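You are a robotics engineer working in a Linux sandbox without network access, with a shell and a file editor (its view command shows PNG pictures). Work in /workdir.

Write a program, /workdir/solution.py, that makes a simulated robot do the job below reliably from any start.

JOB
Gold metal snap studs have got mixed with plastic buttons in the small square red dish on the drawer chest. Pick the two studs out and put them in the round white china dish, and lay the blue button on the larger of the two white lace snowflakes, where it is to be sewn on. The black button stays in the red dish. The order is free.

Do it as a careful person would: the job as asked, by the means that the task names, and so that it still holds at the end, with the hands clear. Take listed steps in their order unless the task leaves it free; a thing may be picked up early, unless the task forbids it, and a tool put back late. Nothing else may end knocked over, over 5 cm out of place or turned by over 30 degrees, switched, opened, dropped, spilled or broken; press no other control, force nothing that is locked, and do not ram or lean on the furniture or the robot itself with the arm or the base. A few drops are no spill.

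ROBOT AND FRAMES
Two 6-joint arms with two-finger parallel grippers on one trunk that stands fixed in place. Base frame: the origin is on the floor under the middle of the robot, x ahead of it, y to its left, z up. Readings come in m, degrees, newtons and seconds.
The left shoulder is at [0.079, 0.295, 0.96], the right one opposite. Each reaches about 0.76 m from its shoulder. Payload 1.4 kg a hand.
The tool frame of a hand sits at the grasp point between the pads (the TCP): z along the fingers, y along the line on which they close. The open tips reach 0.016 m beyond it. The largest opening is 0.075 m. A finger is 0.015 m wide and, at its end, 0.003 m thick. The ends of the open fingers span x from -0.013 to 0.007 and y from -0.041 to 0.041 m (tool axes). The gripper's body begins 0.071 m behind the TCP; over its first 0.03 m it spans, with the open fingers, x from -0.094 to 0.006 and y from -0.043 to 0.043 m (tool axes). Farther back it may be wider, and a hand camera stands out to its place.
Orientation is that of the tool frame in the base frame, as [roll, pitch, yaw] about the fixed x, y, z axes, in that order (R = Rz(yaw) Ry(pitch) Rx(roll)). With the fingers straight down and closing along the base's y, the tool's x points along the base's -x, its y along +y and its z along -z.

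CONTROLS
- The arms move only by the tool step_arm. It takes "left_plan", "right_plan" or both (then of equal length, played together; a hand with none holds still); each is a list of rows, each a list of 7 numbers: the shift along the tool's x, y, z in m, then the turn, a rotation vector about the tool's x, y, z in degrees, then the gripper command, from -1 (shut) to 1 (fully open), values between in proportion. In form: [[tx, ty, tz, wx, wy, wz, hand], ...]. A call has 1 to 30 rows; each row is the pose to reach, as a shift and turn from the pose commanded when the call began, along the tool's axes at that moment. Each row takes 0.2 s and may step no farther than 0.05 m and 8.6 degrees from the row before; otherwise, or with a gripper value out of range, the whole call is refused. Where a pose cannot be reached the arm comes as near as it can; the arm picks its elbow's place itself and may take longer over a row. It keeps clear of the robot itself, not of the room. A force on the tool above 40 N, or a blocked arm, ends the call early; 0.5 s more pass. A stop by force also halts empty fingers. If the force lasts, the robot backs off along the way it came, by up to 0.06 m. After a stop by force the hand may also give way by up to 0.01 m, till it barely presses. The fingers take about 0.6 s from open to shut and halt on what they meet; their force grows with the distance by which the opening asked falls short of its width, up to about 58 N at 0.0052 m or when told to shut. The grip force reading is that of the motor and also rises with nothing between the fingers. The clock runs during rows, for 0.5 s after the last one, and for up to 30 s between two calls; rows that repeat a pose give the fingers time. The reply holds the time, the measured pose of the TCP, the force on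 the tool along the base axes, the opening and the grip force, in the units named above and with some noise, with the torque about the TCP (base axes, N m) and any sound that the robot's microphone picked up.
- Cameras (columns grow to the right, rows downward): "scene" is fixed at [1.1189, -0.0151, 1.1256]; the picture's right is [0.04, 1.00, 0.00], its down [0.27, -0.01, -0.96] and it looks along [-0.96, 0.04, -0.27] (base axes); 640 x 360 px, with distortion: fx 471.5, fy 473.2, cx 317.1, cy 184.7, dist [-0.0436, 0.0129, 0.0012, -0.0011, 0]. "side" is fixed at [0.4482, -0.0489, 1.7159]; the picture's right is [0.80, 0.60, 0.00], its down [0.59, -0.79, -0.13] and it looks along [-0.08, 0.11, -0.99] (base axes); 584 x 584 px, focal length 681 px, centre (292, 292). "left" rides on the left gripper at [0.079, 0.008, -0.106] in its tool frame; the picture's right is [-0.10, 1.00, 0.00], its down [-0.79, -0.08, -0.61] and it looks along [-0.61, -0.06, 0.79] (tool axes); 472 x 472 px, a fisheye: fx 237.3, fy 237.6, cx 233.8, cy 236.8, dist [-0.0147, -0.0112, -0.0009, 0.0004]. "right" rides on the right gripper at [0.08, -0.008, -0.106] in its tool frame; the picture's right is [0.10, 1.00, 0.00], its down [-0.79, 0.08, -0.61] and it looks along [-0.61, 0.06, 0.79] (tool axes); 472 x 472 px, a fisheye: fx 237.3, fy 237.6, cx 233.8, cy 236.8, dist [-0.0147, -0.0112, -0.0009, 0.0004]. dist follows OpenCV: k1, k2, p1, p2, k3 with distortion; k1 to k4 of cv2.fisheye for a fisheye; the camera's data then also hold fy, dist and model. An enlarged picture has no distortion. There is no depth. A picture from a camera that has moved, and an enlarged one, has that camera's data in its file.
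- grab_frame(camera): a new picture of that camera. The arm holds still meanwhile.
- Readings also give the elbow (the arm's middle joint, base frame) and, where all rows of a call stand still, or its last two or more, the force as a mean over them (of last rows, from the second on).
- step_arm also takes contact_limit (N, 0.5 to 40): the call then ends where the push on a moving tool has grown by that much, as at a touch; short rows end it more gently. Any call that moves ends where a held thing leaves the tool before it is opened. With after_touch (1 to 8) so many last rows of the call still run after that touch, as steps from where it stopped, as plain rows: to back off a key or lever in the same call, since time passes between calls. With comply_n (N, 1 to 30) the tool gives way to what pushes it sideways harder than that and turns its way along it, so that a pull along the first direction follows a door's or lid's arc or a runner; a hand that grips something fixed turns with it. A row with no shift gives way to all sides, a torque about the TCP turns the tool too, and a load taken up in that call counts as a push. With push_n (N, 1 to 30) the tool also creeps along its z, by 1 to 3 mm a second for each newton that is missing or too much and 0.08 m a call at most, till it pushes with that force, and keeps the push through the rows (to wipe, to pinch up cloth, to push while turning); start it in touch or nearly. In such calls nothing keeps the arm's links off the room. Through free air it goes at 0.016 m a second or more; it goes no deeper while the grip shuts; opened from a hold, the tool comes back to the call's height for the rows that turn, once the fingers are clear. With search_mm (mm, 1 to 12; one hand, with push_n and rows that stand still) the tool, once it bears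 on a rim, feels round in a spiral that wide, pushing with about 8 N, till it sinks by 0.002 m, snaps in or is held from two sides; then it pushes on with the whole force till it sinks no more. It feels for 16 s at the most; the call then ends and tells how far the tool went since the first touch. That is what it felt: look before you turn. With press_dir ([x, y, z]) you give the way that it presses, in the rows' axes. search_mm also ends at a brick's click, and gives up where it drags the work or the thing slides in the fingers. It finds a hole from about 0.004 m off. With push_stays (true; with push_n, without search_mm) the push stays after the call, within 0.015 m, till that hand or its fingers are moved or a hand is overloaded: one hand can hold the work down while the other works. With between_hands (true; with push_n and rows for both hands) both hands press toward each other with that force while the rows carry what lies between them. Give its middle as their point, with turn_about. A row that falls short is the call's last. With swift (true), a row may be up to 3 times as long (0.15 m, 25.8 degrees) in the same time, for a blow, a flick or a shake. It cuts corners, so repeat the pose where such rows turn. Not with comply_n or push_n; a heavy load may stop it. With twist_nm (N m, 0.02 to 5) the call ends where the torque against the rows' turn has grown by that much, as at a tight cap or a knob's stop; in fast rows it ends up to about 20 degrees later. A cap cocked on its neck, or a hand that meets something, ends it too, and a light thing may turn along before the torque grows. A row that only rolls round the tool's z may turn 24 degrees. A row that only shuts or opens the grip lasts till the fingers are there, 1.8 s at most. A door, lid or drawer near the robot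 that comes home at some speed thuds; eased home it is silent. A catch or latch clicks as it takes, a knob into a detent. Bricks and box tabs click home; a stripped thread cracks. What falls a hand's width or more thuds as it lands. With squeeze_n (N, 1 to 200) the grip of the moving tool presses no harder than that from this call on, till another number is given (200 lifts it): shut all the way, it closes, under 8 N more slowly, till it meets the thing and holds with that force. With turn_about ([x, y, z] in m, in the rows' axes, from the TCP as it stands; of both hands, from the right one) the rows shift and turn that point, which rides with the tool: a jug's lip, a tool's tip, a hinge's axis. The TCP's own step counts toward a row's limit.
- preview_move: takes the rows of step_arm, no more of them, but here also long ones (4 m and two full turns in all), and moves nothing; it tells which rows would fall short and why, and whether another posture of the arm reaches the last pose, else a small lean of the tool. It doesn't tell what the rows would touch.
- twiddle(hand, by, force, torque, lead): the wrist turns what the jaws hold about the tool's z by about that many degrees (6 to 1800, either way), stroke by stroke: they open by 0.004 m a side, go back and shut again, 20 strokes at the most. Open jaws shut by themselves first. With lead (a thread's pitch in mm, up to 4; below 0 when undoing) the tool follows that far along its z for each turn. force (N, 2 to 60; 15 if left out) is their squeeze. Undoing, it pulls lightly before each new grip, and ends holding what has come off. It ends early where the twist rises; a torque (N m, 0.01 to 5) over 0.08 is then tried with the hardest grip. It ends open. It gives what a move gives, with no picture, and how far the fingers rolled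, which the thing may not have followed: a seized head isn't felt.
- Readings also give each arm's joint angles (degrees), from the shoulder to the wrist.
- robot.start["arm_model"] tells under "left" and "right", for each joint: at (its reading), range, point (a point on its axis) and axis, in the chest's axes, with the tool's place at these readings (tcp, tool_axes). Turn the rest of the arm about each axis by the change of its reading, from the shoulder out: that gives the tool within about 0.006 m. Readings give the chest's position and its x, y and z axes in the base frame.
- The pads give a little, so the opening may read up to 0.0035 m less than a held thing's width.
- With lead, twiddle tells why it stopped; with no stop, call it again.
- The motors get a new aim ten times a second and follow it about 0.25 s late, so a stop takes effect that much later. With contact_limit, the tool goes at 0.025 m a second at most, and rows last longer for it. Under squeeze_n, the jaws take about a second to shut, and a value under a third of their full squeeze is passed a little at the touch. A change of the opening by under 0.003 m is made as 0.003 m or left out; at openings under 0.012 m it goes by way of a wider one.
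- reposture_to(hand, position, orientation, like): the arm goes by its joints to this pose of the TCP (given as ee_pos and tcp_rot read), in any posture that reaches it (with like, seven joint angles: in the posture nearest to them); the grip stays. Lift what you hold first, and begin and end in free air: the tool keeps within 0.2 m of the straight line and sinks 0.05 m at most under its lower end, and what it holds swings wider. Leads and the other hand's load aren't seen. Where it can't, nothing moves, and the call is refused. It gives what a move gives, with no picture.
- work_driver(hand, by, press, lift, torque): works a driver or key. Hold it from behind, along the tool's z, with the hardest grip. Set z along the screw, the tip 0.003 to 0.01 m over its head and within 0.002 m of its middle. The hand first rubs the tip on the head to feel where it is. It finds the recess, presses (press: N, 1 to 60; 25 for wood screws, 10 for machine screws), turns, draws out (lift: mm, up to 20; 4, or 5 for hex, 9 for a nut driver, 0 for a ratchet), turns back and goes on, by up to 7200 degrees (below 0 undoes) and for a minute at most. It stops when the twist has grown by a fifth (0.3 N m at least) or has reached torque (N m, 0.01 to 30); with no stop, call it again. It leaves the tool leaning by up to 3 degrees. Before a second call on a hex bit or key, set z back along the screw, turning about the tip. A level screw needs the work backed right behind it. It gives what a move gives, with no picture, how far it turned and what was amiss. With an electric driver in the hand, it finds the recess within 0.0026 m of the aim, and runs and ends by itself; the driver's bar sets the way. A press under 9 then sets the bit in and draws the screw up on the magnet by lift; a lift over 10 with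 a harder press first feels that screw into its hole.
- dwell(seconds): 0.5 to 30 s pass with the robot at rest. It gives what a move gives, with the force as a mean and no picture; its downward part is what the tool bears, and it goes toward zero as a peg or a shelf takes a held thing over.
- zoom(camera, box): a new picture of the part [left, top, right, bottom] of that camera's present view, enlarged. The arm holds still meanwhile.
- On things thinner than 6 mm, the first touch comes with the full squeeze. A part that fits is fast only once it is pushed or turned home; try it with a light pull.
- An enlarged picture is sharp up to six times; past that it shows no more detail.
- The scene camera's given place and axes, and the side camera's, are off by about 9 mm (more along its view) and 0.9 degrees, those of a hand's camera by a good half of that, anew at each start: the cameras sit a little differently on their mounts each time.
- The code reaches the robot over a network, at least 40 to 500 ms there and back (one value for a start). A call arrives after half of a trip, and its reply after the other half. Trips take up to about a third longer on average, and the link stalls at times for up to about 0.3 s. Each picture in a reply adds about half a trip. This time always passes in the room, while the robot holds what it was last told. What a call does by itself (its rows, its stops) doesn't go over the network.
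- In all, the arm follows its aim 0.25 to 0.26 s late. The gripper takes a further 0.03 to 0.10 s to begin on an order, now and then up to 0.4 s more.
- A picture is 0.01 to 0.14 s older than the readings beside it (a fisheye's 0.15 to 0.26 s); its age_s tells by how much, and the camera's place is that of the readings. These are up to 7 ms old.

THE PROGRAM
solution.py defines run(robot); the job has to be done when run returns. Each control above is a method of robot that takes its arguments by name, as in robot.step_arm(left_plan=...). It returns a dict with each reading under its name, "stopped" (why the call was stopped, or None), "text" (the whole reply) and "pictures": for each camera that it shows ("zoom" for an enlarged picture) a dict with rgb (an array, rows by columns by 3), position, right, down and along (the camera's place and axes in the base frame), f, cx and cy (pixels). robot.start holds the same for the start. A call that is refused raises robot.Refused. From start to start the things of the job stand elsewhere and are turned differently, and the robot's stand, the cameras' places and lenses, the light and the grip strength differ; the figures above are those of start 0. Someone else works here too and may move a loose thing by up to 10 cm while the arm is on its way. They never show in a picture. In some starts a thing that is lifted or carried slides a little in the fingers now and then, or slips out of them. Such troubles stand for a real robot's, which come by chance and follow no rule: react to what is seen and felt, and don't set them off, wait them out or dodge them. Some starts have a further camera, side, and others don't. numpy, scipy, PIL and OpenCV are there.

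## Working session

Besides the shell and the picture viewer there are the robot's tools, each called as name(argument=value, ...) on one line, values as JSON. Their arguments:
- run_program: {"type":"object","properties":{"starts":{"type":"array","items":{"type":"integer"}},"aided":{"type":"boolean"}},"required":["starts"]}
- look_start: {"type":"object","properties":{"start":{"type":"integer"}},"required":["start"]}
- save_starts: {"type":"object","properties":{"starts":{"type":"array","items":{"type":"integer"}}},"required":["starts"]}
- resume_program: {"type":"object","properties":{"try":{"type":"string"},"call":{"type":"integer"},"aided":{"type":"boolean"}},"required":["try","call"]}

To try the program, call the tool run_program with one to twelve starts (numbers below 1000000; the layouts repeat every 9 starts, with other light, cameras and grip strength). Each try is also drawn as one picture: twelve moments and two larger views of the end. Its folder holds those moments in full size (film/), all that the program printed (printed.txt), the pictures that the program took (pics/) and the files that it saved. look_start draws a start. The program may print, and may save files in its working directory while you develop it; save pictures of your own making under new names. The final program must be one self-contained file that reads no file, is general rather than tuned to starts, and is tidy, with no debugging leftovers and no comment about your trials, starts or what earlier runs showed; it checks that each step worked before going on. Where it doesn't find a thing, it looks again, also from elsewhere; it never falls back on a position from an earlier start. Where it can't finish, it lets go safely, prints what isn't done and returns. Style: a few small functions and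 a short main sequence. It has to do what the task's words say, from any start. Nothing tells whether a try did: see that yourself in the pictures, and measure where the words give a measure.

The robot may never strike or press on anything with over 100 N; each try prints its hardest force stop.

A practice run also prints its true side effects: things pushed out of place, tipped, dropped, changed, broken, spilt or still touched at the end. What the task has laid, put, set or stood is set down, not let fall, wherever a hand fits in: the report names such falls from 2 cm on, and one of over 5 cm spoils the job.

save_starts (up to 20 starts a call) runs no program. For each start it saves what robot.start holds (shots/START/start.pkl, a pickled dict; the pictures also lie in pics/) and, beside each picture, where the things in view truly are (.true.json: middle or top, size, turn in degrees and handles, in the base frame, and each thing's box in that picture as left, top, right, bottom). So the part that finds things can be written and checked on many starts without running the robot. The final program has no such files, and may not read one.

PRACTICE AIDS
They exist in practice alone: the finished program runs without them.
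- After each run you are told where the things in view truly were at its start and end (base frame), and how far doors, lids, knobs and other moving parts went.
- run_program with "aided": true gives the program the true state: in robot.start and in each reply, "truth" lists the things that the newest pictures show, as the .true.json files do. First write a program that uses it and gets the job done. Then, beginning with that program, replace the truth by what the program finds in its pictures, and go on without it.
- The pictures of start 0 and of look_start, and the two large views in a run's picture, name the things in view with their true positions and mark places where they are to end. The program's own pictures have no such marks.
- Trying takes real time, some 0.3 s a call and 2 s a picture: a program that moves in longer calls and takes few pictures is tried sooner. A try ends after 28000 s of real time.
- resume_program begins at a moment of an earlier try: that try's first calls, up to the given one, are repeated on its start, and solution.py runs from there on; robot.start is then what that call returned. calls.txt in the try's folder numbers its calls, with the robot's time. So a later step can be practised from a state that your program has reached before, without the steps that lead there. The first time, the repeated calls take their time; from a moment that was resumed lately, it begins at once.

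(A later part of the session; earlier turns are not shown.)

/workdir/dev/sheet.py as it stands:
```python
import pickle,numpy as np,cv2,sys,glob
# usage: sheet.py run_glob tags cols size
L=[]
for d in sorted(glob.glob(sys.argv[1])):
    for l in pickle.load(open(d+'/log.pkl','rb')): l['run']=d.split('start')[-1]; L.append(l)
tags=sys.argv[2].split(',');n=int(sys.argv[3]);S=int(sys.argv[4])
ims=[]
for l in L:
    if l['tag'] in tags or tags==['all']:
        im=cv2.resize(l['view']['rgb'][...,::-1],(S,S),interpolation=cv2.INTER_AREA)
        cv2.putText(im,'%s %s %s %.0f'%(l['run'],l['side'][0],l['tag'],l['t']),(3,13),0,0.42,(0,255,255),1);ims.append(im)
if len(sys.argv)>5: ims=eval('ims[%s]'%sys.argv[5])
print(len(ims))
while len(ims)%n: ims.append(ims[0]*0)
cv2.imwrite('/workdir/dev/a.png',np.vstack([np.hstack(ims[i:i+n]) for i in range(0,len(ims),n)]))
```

View /workdir/dev/a.png

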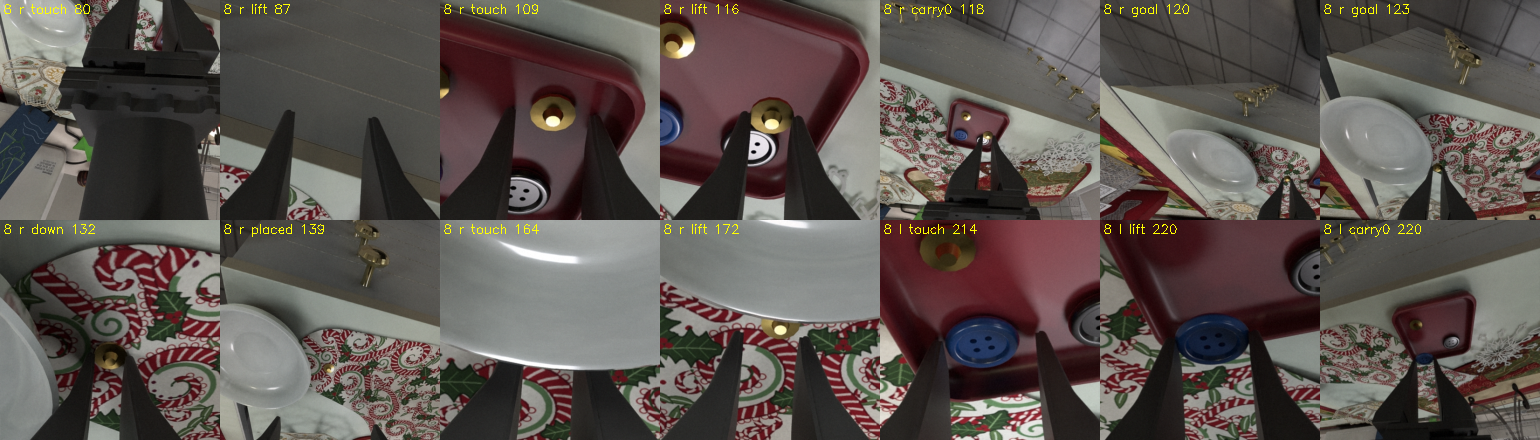

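```bash
cd /workdir && awk '/plan/{n++} n==1' runs/005_start8/notes.txt | head -22 | cut -c1-260 | tr -s ' '; echo; for s in 0 7; do tail -17 runs/005_start$s/notes.txt | cut -c1-150 | tr -s ' '; echo; done; python3 dev/sheet.py 'runs/005_start*' down,placed 6 260 "0:0" 2>/dev/null; python3 - <<'E'
import pickle,cv2,numpy as np
ims=[]
for s in (0,2,7,8):
    L=pickle.load(open(f'/workdir/runs/005_start{s}/log.pkl','rb'))
    for l in L[-2:]:
        ims.append(cv2.resize(l['view']['rgb'][...,::-1],(380,380)));print(s,l['tag'],[(t['centre'],t['tilt'],t['foot_top_z']) for t in l['truth'] if t['name'] in('large lace snowflake',)])
cv2.imwrite('/workdir/dev/a.png',np.vstack([np.hstack(ims[0::2]),np.hstack(ims[1::2])]))
E
```

```text
plan yaw 10 off -25 lean 10 [3.5 5. ]
r 20.5 want [-86.3 -77.3 134.1] moved [-86.7 -78.8 130.9] at [ 319.4 -116. 960.3] F [0.2, 1.0, -1.5] gap 0.0206 0.1 
 none seen
r 21.9 want [ 0.5 1.5 -12. ] moved [ 0.5 0.9 -6.9] at [ 319.8 -115.1 953.4] F [-3.0, -2.6, -1.4] gap 0.0206 0.0 
 none seen
r 23.4 want [ 0. 0.6 -12. ] moved [ 0.2 -0.1 -12.2] at [ 320. -115.2 941.1] F [-3.0, -1.8, -1.9] gap 0.0206 0.1 
 none seen
r 24.9 want [-0.1 0.7 -5.7] moved [ 0.1 1.1 -5.1] at [ 320. -114.1 936.1] F [0.1, -1.0, -1.2] gap 0.0206 0.1 
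 none seen
r 26.3 want [-0.2 -0.4 -3. ] moved [ 0.2 -0.9 -1.6] at [ 320.3 -115. 934.5] F [-1.4, -1.4, 0.2] gap 0.0206 0.1 
 none seen
r 27.8 want [-0.4 0.5 -3. ] moved [-0.7 0.4 -4. ] at [ 319.5 -114.7 930.5] F [-4.6, -4.1, -3.0] gap 0.0206 0.1 
 none seen
r 29.3 want [ 0.3 0.2 -3. ] moved [ 0.6 0.8 -1. ] at [ 320.1 -113.9 929.5] F [-2.3, -1.8, -0.2] gap 0.0206 0.1 
 none seen
r 30.7 want [-0.3 -0.6 -3. ] moved [-0.1 -0.7 -3.4] at [ 320. -114.6 926.1] F [-2.3, -1.7, -0.1] gap 0.0206 0.1 
 none seen
r 32.2 want [-0.2 0. -3. ] moved [-0.5 -0. -3.6] at [ 319.5 -114.6 922.6] F [-2.1, -1.2, -0.6] gap 0.0206 0.0 
 none seen
r 33.7 want [ 0.3 0.1 -3. ] moved [-0.2 -0.2 -2.1] at [ 319.3 -114.8 920.5] F [-1.8, -1.2, -0.1] gap 0.0206 0.2 
 none seen
r 35.2 want [ 0.5 0.2 -3. ] moved [ 0.4 0.1 -3.5] at [ 319.7 -114.6 917. ] F [-2.0, -2.1, 0.4] gap 0.0206 0.1 

RESULT button h -4.4 gap 0.0208 0.0208
l 321.6 want [ 10.5 128.4 -4.7] moved [ 8.7 126. -2.4] at [457.6 110.1 790.1] F [0.0, -0.9, -0.9] gap 0.0208 10.0 
l 324.4 want [ 12.4 130.9 -6.9] moved [ 14. 131.5 -6. ] at [471.6 241.6 784.1] F [7.6, -2.2, -1.9] gap 0.0208 10.1 
l 326.0 want [ -1.6 -0.6 -12. ] moved [ 2.4 -1.4 -4. ] at [474. 240.3 780.1] F [-3.3, 0.2, 1.6] gap 0.0208 10.5 
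l 327.1 want [-4. 0.7 -8. ] moved [-5.4 1.1 -9.7] at [468.6 241.4 770.5] F [-2.6, 0.8, 0.5] gap 0.0208 9.9 
l 328.3 want [ 1.4 -0.4 -3. ] moved [-0.8 0.3 -2.7] at [467.7 241.7 767.8] F [-3.9, -0.2, 0.1] gap 0.0208 9.6 
l 329.4 want [ 2.3 -0.7 -3. ] moved [ 3.8 -1.1 -1.3] at [471.5 240.6 766.4] F [-2.4, 0.5, 1.6] gap 0.0208 10.1 
l 330.6 want [-1.5 0.4 -3. ] moved [ 0.4 -0. -0.9] at [471.9 240.5 765.5] F [-0.8, 0.2, 1.6] gap 0.0208 9.6 
l 331.8 want [-1.9 0.5 -3. ] moved [ 0.1 0.2 -1.3] at [472. 240.8 764.3] F [-3.1, 0.2, 3.0] gap 0.0208 10.8 
l 332.9 want [-2. 0.2 -3. ] moved [ 0.3 -0.2 -0.1] at [472.3 240.5 764.1] F [-1.6, -0.3, 3.1] gap 0.0208 10.4 
PUT h -4.0 0.0208
!!! MOVED large lace snowflake [470. 238. 773.] [470. 241. 764.] -77.0
l 335.1 want [0. 0. 0.] moved [ 0.7 -0.4 0.7] at [473.1 240.1 764.8] F [0.2, -0.5, 2.1] gap 0.0288 0.0 
l 336.7 want [ 4.2 -0.6 28.3] moved [-6.9 0.8 8.2] at [466.2 241. 773.1] F [0.8, 0.0, -1.7] gap 0.0288 0.0 
l 338.2 want [ 0. 0. 20.1] moved [ 2.3 -1.2 22.2] at [468.5 239.8 795.2] F [4.3, -1.7, -1.8] gap 0.0288 0.1 
l 340.0 want [-28.2 5.5 74.9] moved [-24.2 4.5 78.2] at [444.3 244.3 873.5] F [3.2, -1.0, 0.3] gap 0.0746 0.1 
l 342.5 want [-144.3 55.7 96.5] moved [-149.5 55.7 96.1] at [294.7 299.9 969.6] F [0.1, -0.7, -1.2] gap 0.0746 0.1 

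 lift disc [409. -67.9 784.1] q 0.93 rel(fw,side,up) [ 2.6 -0.3 -2.5] true [0.408, -0.062, 0.786] 0
RESULT button h -4.1 gap 0.021 0.021
l 286.8 want [ 6.7 104. -0.9] moved [ 4.4 102.1 0.9] at [410.9 35. 787.5] F [1.3, -0.1, -1.3] gap 0.021 10.6 
l 289.0 want [ 9.1 106. -2.7] moved [ 10.2 107.4 -3.8] at [421.1 142.4 783.7] F [3.8, -1.9, -0.7] gap 0.021 9.7 
l 290.2 want [ -1.1 -1.4 -10. ] moved [ 3.2 -2.6 -1. ] at [424.3 139.8 782.7] F [1.3, -0.9, 1.7] gap 0.021 9.8 
l 291.2 want [-4.3 1.2 -9. ] moved [ -4.3 2.4 -10.3] at [420. 142.1 772.5] F [0.7, -1.3, 0.5] gap 0.021 9.7 
l 292.2 want [-0. -1.1 -3. ] moved [ 0. -1. -1.5] at [420. 141.1 770.9] F [0.1, 0.5, 2.5] gap 0.021 10.2 
l 293.3 want [-0. -0.1 -3. ] moved [-2.3 0.4 -5.2] at [417.7 141.5 765.8] F [-2.8, 2.3, 0.7] gap 0.021 10.3 
l 294.3 want [ 2.3 -0.5 -3. ] moved [ 0.5 0.3 -1.8] at [418.2 141.8 764. ] F [-3.3, 1.7, 2.9] gap 0.021 10.4 
l 295.3 want [ 1.8 -0.8 -3. ] moved [ 1.9 -1. -0.3] at [420.1 140.7 763.7] F [-3.0, 2.2, 3.2] gap 0.021 10.3 
l 296.4 want [-0.1 0.3 -3. ] moved [ 0.9 -0.1 -0.3] at [421. 140.6 763.4] F [-3.1, 0.4, 5.0] gap 0.021 9.9 
PUT h -1.6 0.021
l 298.2 want [0. 0. 0.] moved [0.3 0.1 1.1] at [421.3 140.7 764.5] F [0.7, -0.3, 1.0] gap 0.029 0.1 
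l 299.8 want [ 4.2 -1.8 30.3] moved [ 2.5 -2.5 14. ] at [423.8 138.2 778.4] F [3.2, -0.6, -0.6] gap 0.029 0.1 
l 301.0 want [ 0. 0. 16.3] moved [ 3.7 -1. 18.7] at [427.5 137.2 797.1] F [2.9, -1.4, -1.0] gap 0.029 0.1 
l 302.7 want [-34.9 15.9 74.6] moved [-34. 14. 76.1] at [393.5 151.2 873.3] F [3.0, -0.3, 0.2] gap 0.0749 0.0 
l 305.1 want [-93.5 148.8 96.7] moved [-98.1 148.4 94.2] at [295.4 299.6 967.5] F [0.2, -1.1, -2.0] gap 0.0749 0.1 

0
0 down [([0.47, 0.238, 0.773], 2, [0.757, 0.79])]
0 placed [([0.47, 0.241, 0.763], 0, [0.76, 0.767])]
2 down [([0.422, 0.191, 0.767], 2, [0.759, 0.774])]
2 placed [([0.423, 0.19, 0.765], 5, [0.759, 0.771])]
7 down [([0.422, 0.14, 0.767], 2, [0.758, 0.776])]
7 placed [([0.421, 0.139, 0.772], 7, [0.758, 0.785])]
8 down [([0.47, 0.141, 0.765], 4, [0.759, 0.771])]
8 placed [([0.47, 0.141, 0.766], 9, [0.759, 0.774])]
```

View /workdir/dev/a.png

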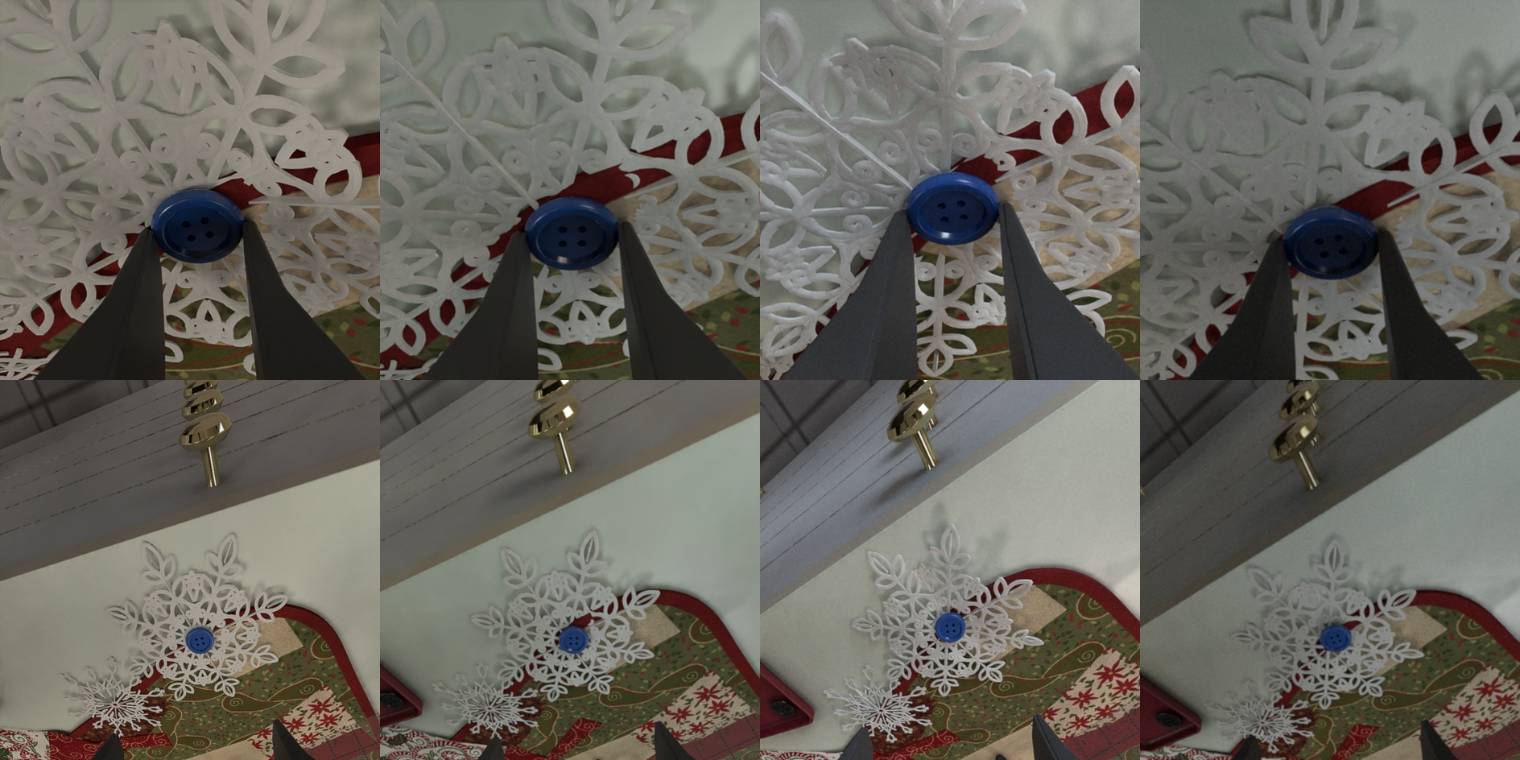

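```bash
cd /workdir && cat solution.py && ls dev runs
```

```text
import pickle
import cv2
import numpy as np
from scipy.optimize import least_squares
from scipy.spatial.transform import Rotation as Rot
np.set_printoptions(suppress=True,linewidth=200,precision=1)
LOG=[];TXT=[]
def note(*a): TXT.append(' '.join(str(x) for x in a))
def dump():
    pickle.dump(LOG,open('log.pkl','wb'));open('notes.txt','w').write('\n'.join(TXT)+'\n')

SEEN={}
def watch(r):
    for t in r.get('truth') or []:
        if t['name'] in('snap stud','button'): continue
        c=np.array(t['centre'])
        if t['name'] in SEEN and np.linalg.norm(SEEN[t['name']]-c)>0.008: note('!!! MOVED',t['name'],SEEN[t['name']]*1000,c*1000,t.get('yaw'))
        SEEN[t['name']]=c
UP=np.array([0,0,1.]);DOWN=np.diag([-1.,1,-1])
TIP=np.array([0.005,0,0.016]);TIP_THICK=0.003;MAX_GAP=0.075
def spin(a): return Rot.from_euler('z',a,degrees=True).as_matrix()
def attitude(yaw,lean): return spin(yaw)@Rot.from_euler('y',-lean,degrees=True).as_matrix()@DOWN

class View:
    def __init__(s,pic,place,axes):
        s.rgb,s.f,s.c,s.place,s.axes=pic['rgb'],pic['f'],np.array([pic['cx'],pic['cy']]),place,axes
    def rays(s,px):
        px=np.atleast_2d(px);return np.c_[(px-s.c)/s.f,np.ones(len(px))]@s.axes.T
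    def ground(s,px,z):
        r=s.rays(px);return s.place+r*(z-s.place[2])/r[:,2:]
    def pixels(s,X):
        v=(X-s.place)@s.axes;return s.c+s.f*v[...,:2]/np.maximum(v[...,2:],1e-3)

class Hand:
    def __init__(s,robot,side):
        s.robot,s.side,s.reply=robot,side,robot.start
        s.pivot=np.array(robot.start['chest position'])+robot.start['arm_model'][side]['point'][0]
        s.sag=np.eye(3);s.opening=MAX_GAP
        p,R=s.reading();pic=robot.start['pictures'][side];s.lens=pic
        s.eye=R.T@(pic['position']-p)-TIP
        s.eye_axes=R.T@np.array([pic['right'],pic['down'],pic['along']]).T
    def reading(s):
        return np.array(s.reply[s.side+'_ee_pos']),Rot.from_euler('xyz',s.reply[s.side+'_tcp_rot'],degrees=True).as_matrix()
    def bearing(s,p): return np.degrees(np.arctan2(p[1]-s.pivot[1],p[0]-s.pivot[0]))
    def error(s,p):
        Z=spin(s.bearing(p));return Z@s.sag@Z.T
    def pose(s):
        p,R=s.reading();p=p+R@TIP;return p,s.error(p)@R
    @property
    def tip(s): return s.pose()[0]
    @property
    def gap(s): return s.reply[s.side+'_finger_gap']
    def step(s,tip=None,R=None,opening=None,pace=0.03,hold=1,**kw):
        p0,R0=s.reading();t0=s.tip
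        tip=t0 if tip is None else np.array(tip)
        R1=R0 if R is None else s.error(tip).T@R
        if opening is not None: s.opening=opening
        d=R0.T@(tip-R1@TIP-p0);w=Rot.from_matrix(R0.T@R1).as_rotvec(degrees=True)
        n=int(min(29,max(1,np.ceil(np.linalg.norm(d)/pace),np.ceil(np.linalg.norm(w)/7))))
        rows=[[float(x) for x in (*(d*min(1,k/n)),*(w*min(1,k/n)),s.opening/MAX_GAP*2-1)] for k in range(1,n+1+hold)]
        s.reply=s.robot.step_arm(**{s.side+'_plan':rows},**kw)
        r=s.reply
        watch(r)
        extra=[l for l in r['text'].split('\n') if not l.startswith(('left_','right_','chest','t:')) and 'joints allow' not in l]
        note(s.side[0],r['t'],'want',(tip-t0)*1000,'moved',(s.tip-t0)*1000,'at',s.tip*1000,'F',r[s.side+'_wrist_force'],'gap',s.gap,r[s.side+'_finger_force'],r['stopped'] or '',extra or '')
    def chain(s,q):
        m=s.robot.start['arm_model'][s.side];R=np.eye(3);t=np.array(s.robot.start['chest position']);ax=[];pt=[]
        for a,c,turn in zip(np.array(m['axis']),np.array(m['point']),np.radians(q-np.array(m['at']))):
            ax.append(R@a);pt.append(R@c+t);R=R@Rot.from_rotvec(a*turn).as_matrix();t=pt[-1]-R@c
        T=R@np.array(m['tool_axes']).T;tip=R@m['tcp']+t+T@TIP
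        return tip,T,np.r_[np.cross(ax,tip-np.array(pt)).T,np.array(ax).T]
    def reaches(s,tip,R):
        q=np.array(s.reply[s.side+'_joint angles']);lo,hi=np.array(s.robot.start['arm_model'][s.side]['range']).T
        mg=np.array([3,3,0,15,3,3,3]);R=s.error(tip).T@R
        for _ in range(12):
            p,T,J=s.chain(q);e=np.r_[tip-p,Rot.from_matrix(R@T.T).as_rotvec()]
            if np.linalg.norm(e)<1e-3: return True
            q=np.clip(q+np.clip(np.degrees(np.linalg.pinv(J)@e),-25,25),lo+mg,hi-mg)
        return False
    def nudge(s,d,**kw):
        _,_,J=s.chain(np.array(s.reply[s.side+'_joint angles']));J=J[:,[0,1,4]]
        w=J[3:]@np.linalg.solve(J[:3],d);p,R=s.pose()
        s.step(p+d,s.error(p+d)@Rot.from_rotvec(w).as_matrix()@s.reading()[1],**kw)
    def go(s,tip,R,tol=0.004,tries=4,**kw):
        for _ in range(tries):
            s.step(tip,R,**kw)
            if np.linalg.norm(s.tip-tip)<tol: break
    def zoom(s,box,tag=''):
        r=s.robot.zoom(camera=s.side,box=[int(b) for b in box]);p,R=s.pose()
        v=View(r['pictures']['zoom'],p+R@s.eye,R@s.eye_axes)
        LOG.append(dict(tag=tag,side=s.side,view=dict(v.__dict__),pose=(p,R),gap=s.gap,t=s.reply['t'],truth=r.get('truth'),pivot=s.pivot,eye=s.eye,eye_axes=s.eye_axes,sag=s.sag))
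        s.truth=r.get('truth');watch(r)
        return v
    def look(s,X,half,tag=''):
        p,R=s.pose();v=(R@s.eye_axes).T@(X-p-R@s.eye);rho=np.hypot(*v[:2])
        c=np.array([s.lens['cx'],s.lens['cy']])+s.lens['f']*np.arctan2(rho,v[2])*v[:2]/max(rho,1e-9)
        h=np.clip(s.lens['f']*half/np.linalg.norm(v),40,130);c=np.clip(c,h,472-h)
        return s.zoom([*(c-h),*(c+h)],tag)

def find_tips(views):
    v=views[0]
    light=cv2.GaussianBlur(np.max([x.rgb.max(2) for x in views],0),(0,0),0.8)
    h,w=light.shape
    level=np.median(np.r_[light[-30:,:30].ravel(),light[-30:,-30:].ravel()])
    dark=cv2.morphologyEx((light<level+0.4*(np.median(light)-level)).astype('u1'),cv2.MORPH_OPEN,np.ones((3,3)))
    _,lab=cv2.connectedComponents(dark)
    tips=[]
    for corner in (lab[-30:,:30],lab[-30:,-30:]):
        r,c=np.nonzero(lab==np.bincount(corner[corner>0]).argmax())
        top=r<r.min()+0.002/0.15*v.f
        tips.append([c[top].mean(),r.min()])
    return np.array(tips)

def level(hand,views,z):
    sift=cv2.SIFT_create(contrastThreshold=0.02);F=[]
    res=0.0008
    for v in views:
        mid=v.ground([236,300],z)[0];g=np.arange(-250,250)*res
        G=np.stack([*np.meshgrid(mid[0]+g,mid[1]+g),np.full((500,500),z)],-1)
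        uv=v.pixels(G).astype('f4');im=cv2.remap(v.rgb,uv,None,cv2.INTER_CUBIC)
        ok=(uv>8).all(2)&(uv<464).all(2)
        k,d=sift.detectAndCompute(cv2.cvtColor(im,cv2.COLOR_RGB2GRAY),ok.astype('u1'))
        X=np.c_[mid[:2]+(np.array([x.pt for x in k])-250)*res,np.full(len(k),z)]
        F.append((X,d))
    P=[]
    for i in range(len(views)):
        for j in range(i):
            m=[a for a,b in cv2.BFMatcher().knnMatch(F[i][1],F[j][1],k=2) if a.distance<0.7*b.distance]
            if len(m)<15: continue
            a=F[i][0][[x.queryIdx for x in m]];b=F[j][0][[x.trainIdx for x in m]]
            inl=cv2.findHomography(a[:,:2],b[:,:2],cv2.RANSAC,0.002)[1].ravel()>0
            if inl.sum()>=15: P.append((i,j,a[inl],b[inl]))
    def spot(i,X,x):
        v=views[i];Z=spin(hand.bearing(v.tip));E=Z@Rot.from_rotvec(x[1:4]+x[4+3*i:7+3*i]).as_matrix()@Z.T
        C=v.tip+E@(v.place-v.tip);r=(X-v.place)@E.T
        return (C+r*(x[0]-C[2])/r[:,2:])[:,:2]/(views[0].place[2]-x[0])
    def f(x): return np.concatenate([(spot(i,a,x)-spot(j,b,x)).ravel()/0.002 for i,j,a,b in P]+[x[4:]/0.002])
    r=least_squares(f,np.r_[z,np.zeros(3+3*len(views))],loss='soft_l1',x_scale=0.01)
    note('level',[(i,j,len(a)) for i,j,a,b in P],'z %.4f'%r.x[0],np.degrees(r.x[1:]),'res %.2f'%r.fun.std())
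    hand.sag=Rot.from_rotvec(r.x[1:4]).as_matrix()
    return r.x[0]

def survey(hand):
    inward=-np.sign(hand.pivot[1]);views=[];fingers=[];poses=[]
    for a in (8,20,32,44):
        tip=np.r_[hand.pivot[:2],0.91]+spin(inward*a)@[0.43,0,0]
        hand.step(tip,attitude(inward*a,15),hold=2)
        views.append(hand.zoom([126,40,346,260],'survey'));fingers.append(hand.zoom([134,110,334,310],'fingers'));poses.append(hand.pose())
    tips=find_tips(fingers);r=fingers[-1].rays(tips)@poses[-1][1];r/=r[:,2:]
    eye=-r.mean(0)*(hand.gap+TIP_THICK)/np.linalg.norm(r[0]-r[1])
    note('tips',tips.ravel(),'eye shift',(eye-hand.eye)*1000);hand.eye=eye
    for v,(p,R) in zip(views,poses): v.tip=p;v.place=p+R@eye
    return level(hand,views,0.76)

def chroma(rgb):
    x=cv2.GaussianBlur(rgb.astype('f4'),(0,0),1.0);return np.moveaxis(x/(x.sum(2,keepdims=True)+15),2,0)
def gold(rgb):
    r,g,b=chroma(rgb);return (np.minimum(r,g)-b>0.09)|((rgb[...,:2].min(2)>225)&(g-b>0.02))
def blue(rgb):
    r,g,b=chroma(rgb);return (b-r>0.08)&(b-g>0.06)
KIND={'stud':(gold,0.0065,0.0),'button':(blue,0.0107,0.002)}
def discs(v,kind,z):
    col,rad,thick=KIND[kind];out=[]
    for c in cv2.findContours(col(v.rgb).astype('u1'),cv2.RETR_EXTERNAL,cv2.CHAIN_APPROX_NONE)[0]:
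        if len(c)<20: continue
        g=v.ground(c[:,0],z);a=cv2.contourArea(cv2.convexHull(g[:,:2].astype('f4')))/(np.pi*rad**2)
        if not 0.4<a<2: continue
        r=v.rays(c[:,0]);sl=r[:,:2]/r[:,2:]
        def f(x):
            d=v.ground(c[:,0],x[2])[:,:2]-x[:2];n=np.linalg.norm(d,axis=1)
            return (n-rad-thick/2*abs((d*sl).sum(1))/n+0.45*np.linalg.norm(x-v.place)/v.f)/0.00015
        s=least_squares(f,g.mean(0),loss='cauchy',x_scale=0.001)
        out.append((s.x,(abs(s.fun)<2).mean()))
    return out
def true(H,name):
    r=H.robot.grab_frame(camera='side');watch(r)
    return [t for t in r['truth'] if t['name']==name]
def see(H,X,kind,tag):
    v=H.look(X,0.03,tag);D=discs(v,kind,X[2])
    if not D: note('  none seen');return None
    Y,q=min(D,key=lambda d:np.linalg.norm(d[0]-X))
    tr=[t for t in H.truth if t['name'] in('snap stud','button')]
    t=min(tr,key=lambda t:np.linalg.norm(np.array(t['centre'])-Y)) if tr else {}
    p,R=H.pose();y=R[:,1];fw=np.cross(y,UP)
    note('  ',tag,'disc',Y*1000,'q %.2f'%q,'rel(fw,side,up)',np.array([fw@(Y-p),y@(Y-p),Y[2]-p[2]])*1000,'true',t.get('centre'),t.get('tilt'))
    return Y if q>0.7 else X
def box_dist(d,half,corner):
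    e=abs(d)-(half-corner);return np.linalg.norm(np.maximum(e,0),axis=-1)+np.minimum(e.max(-1),0)-corner
def plan(H,X,rad,dish,dyaw,others):
    opts=[];gaps=np.arange(0,0.0081,0.0005)
    for off in range(-90,91,5):
        yaw=H.bearing(X)+off;room=[]
        for sd in (1,-1):
            pts=np.array([[[f,sd*(rad+g+t),0] for f,t in((-0.006,0.0045),(0.002,0.004),(0.010,0.0035))] for g in gaps-0.003])@spin(yaw).T+X
            cl=-box_dist(((pts-dish)@spin(dyaw))[...,:2],0.037,0.010)
            for o,r in others: cl=np.minimum(cl,np.linalg.norm((pts-o)[...,:2],axis=-1)-r)
            room.append(np.max(np.minimum(cl.min(1),gaps-0.003)))
        for lean in (10,15,20,25,30):
            opts.append((min(min(room),0.0035)*1000-0.05*lean-0.005*abs(off),yaw,lean,room))
    for sc,yaw,lean,room in sorted(opts,reverse=True):
        R=attitude(yaw,lean)
        if H.reaches(X+UP*0.045,R):
            a,b=np.clip(room,0.0015,0.0045);note('plan yaw %.0f off %.0f lean %d'%(yaw,yaw-H.bearing(X),lean),np.array(room)*1000)
            return R,spin(yaw)@[-0.003,(a-b)/2,0],2*rad+a+b
def lower(H,aim,care=0.001):
    slack=0;waits=0
    for _ in range(40):
        off=aim()-H.tip;h=-off[2]
        drop=np.clip(h-0.012,0.003,0.012)
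        if np.hypot(*off[:2])>care and 0.008<h<0.014 and waits<4: drop=0;waits+=1
        z=H.tip[2];H.nudge(np.r_[off[:2],-drop]);sunk=z-H.tip[2]
        slack=0 if sunk>0.6*drop>0 else slack+drop-sunk
        if slack>(0.0025 if h-sunk<0.001 else 0.0055 if h<0.012 else 0.025): break
    return aim()[2]-H.tip[2]
def rise(H,z):
    for _ in range(4):
        dz=z-H.tip[2]
        if dz<0.003: break
        H.nudge(dz*(UP+(0.15 if _==0 else 0)*spin(H.bearing(H.tip))[:,0]),pace=0.01)
def pick(H,kind,X0,z0):
    rad=KIND[kind][1];b=H.bearing(X0);X0=np.r_[X0[:2],z0+0.004]
    H.step(X0+spin(b)@[-0.03,0,0.08],attitude(b,20),opening=MAX_GAP,hold=2)
    v=H.look(X0,0.09,'dish');D=[d for d in discs(v,kind,X0[2]) if d[1]>0.6]
    if not D: note('no item');return False
    X=min(D,key=lambda d:np.linalg.norm(d[0]-X0))[0]
    T=[t for t in H.truth if t['name'] in('snap stud','button')];T.sort(key=lambda t:np.linalg.norm(np.array(t['centre'])-X0))
    sh=X-T[0]['centre'];d=[t for t in H.truth if t['name']=='stud dish'][0]
    R,off,op=plan(H,X,rad,d['centre']+sh,d['yaw'],[(t['centre']+sh,t['size'][0]/2) for t in T[1:]])
    H.step(X+off+UP*0.04,R,opening=op,hold=2)
    S=[X]
    def aim():
        Y=see(H,S[0],kind,'servo')
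        if Y is not None: S[0]=Y
        return S[0]+off-UP*KIND[kind][2]
    h=lower(H,aim);LOG[-1]['tag']='touch';zt=H.tip[2]
    H.step(opening=0,hold=4,squeeze_n=15);g=H.gap
    see(H,S[0],kind,'shut')
    if not 2*rad-0.004<H.gap<2*rad+0.002: H.step(opening=op,hold=2)
    rise(H,zt+0.022);see(H,H.tip,kind,'lift')
    note('RESULT',kind,'h %.1f'%(h*1000),'gap',g,H.gap)
    return H.opening==0 and H.gap>0.002
def put(H,kind,G,carry):
    rise(H,carry);b=H.bearing(G)
    H.zoom([96,60,376,340],'carry0')
    R0=H.pose()[1];p0=H.tip;R1=attitude(b,15);p1=np.r_[G[:2],carry]
    for f in (0.5,1):
        H.step(p0+(p1-p0)*f,Rot.from_rotvec(f*Rot.from_matrix(R1@R0.T).as_rotvec()).as_matrix()@R0,pace=0.02)
        H.look(G,0.11,'goal')
        if H.gap<0.002: note('!!! SLIPPED');return False
    h=lower(H,lambda:G,care=0.004);note('PUT h %.1f'%(h*1000),H.gap);H.look(G,0.04,'down')
    H.step(opening=H.gap+0.008,hold=2)
    rise(H,carry+0.01);H.step(G+spin(b)@[-0.03,0,0.11],attitude(b,20),opening=MAX_GAP,hold=2)
    H.look(G,0.1,'placed');return True
def run(robot):
  try:
    watch(robot.start)
    L,Rt=Hand(robot,'left'),Hand(robot,'right')
    L.step([0.3,0.3,0.97],DOWN)
    z0=survey(Rt)
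    for k in range(5):
        W=np.array(true(Rt,'bead dish')[0]['centre'])
        S=[np.array(t['centre']) for t in true(Rt,'snap stud')];n=len(S);S=[s for s in S if np.linalg.norm(s-W)>0.05]
        if not S: break
        if pick(Rt,'stud',S[0],z0):
            W=SEEN['bead dish']
            put(Rt,'stud',np.r_[W[:2]+[0.008 if len(S)==2 else -0.014,0],z0+0.008],z0+0.052)
    Rt.step([0.3,-0.3,0.97],DOWN,opening=MAX_GAP)
    z0=survey(L)
    B=min([np.array(t['centre']) for t in true(L,'button')],key=lambda p:p[1])
    for k in range(3):
        if pick(L,'button',B,z0):
            put(L,'button',np.r_[SEEN['large lace snowflake'][:2],z0+0.002],z0+0.025);break
    L.step([0.3,0.3,0.97],DOWN,opening=MAX_GAP)
  finally: dump()
dev:
a.png
an1.py
an2.py
an3.py
an4.py
an5.py
base.py
core.py
kin.py
m_left.png
m_right.png
m_scene.png
m_side.png
map.png
mont.py
sheet.py
truth.py

runs:
002_start0
003_start1
003_start3
003_start5
004_start1
005_start0
005_start2
005_start4
005_start6
005_start7
005_start8
```

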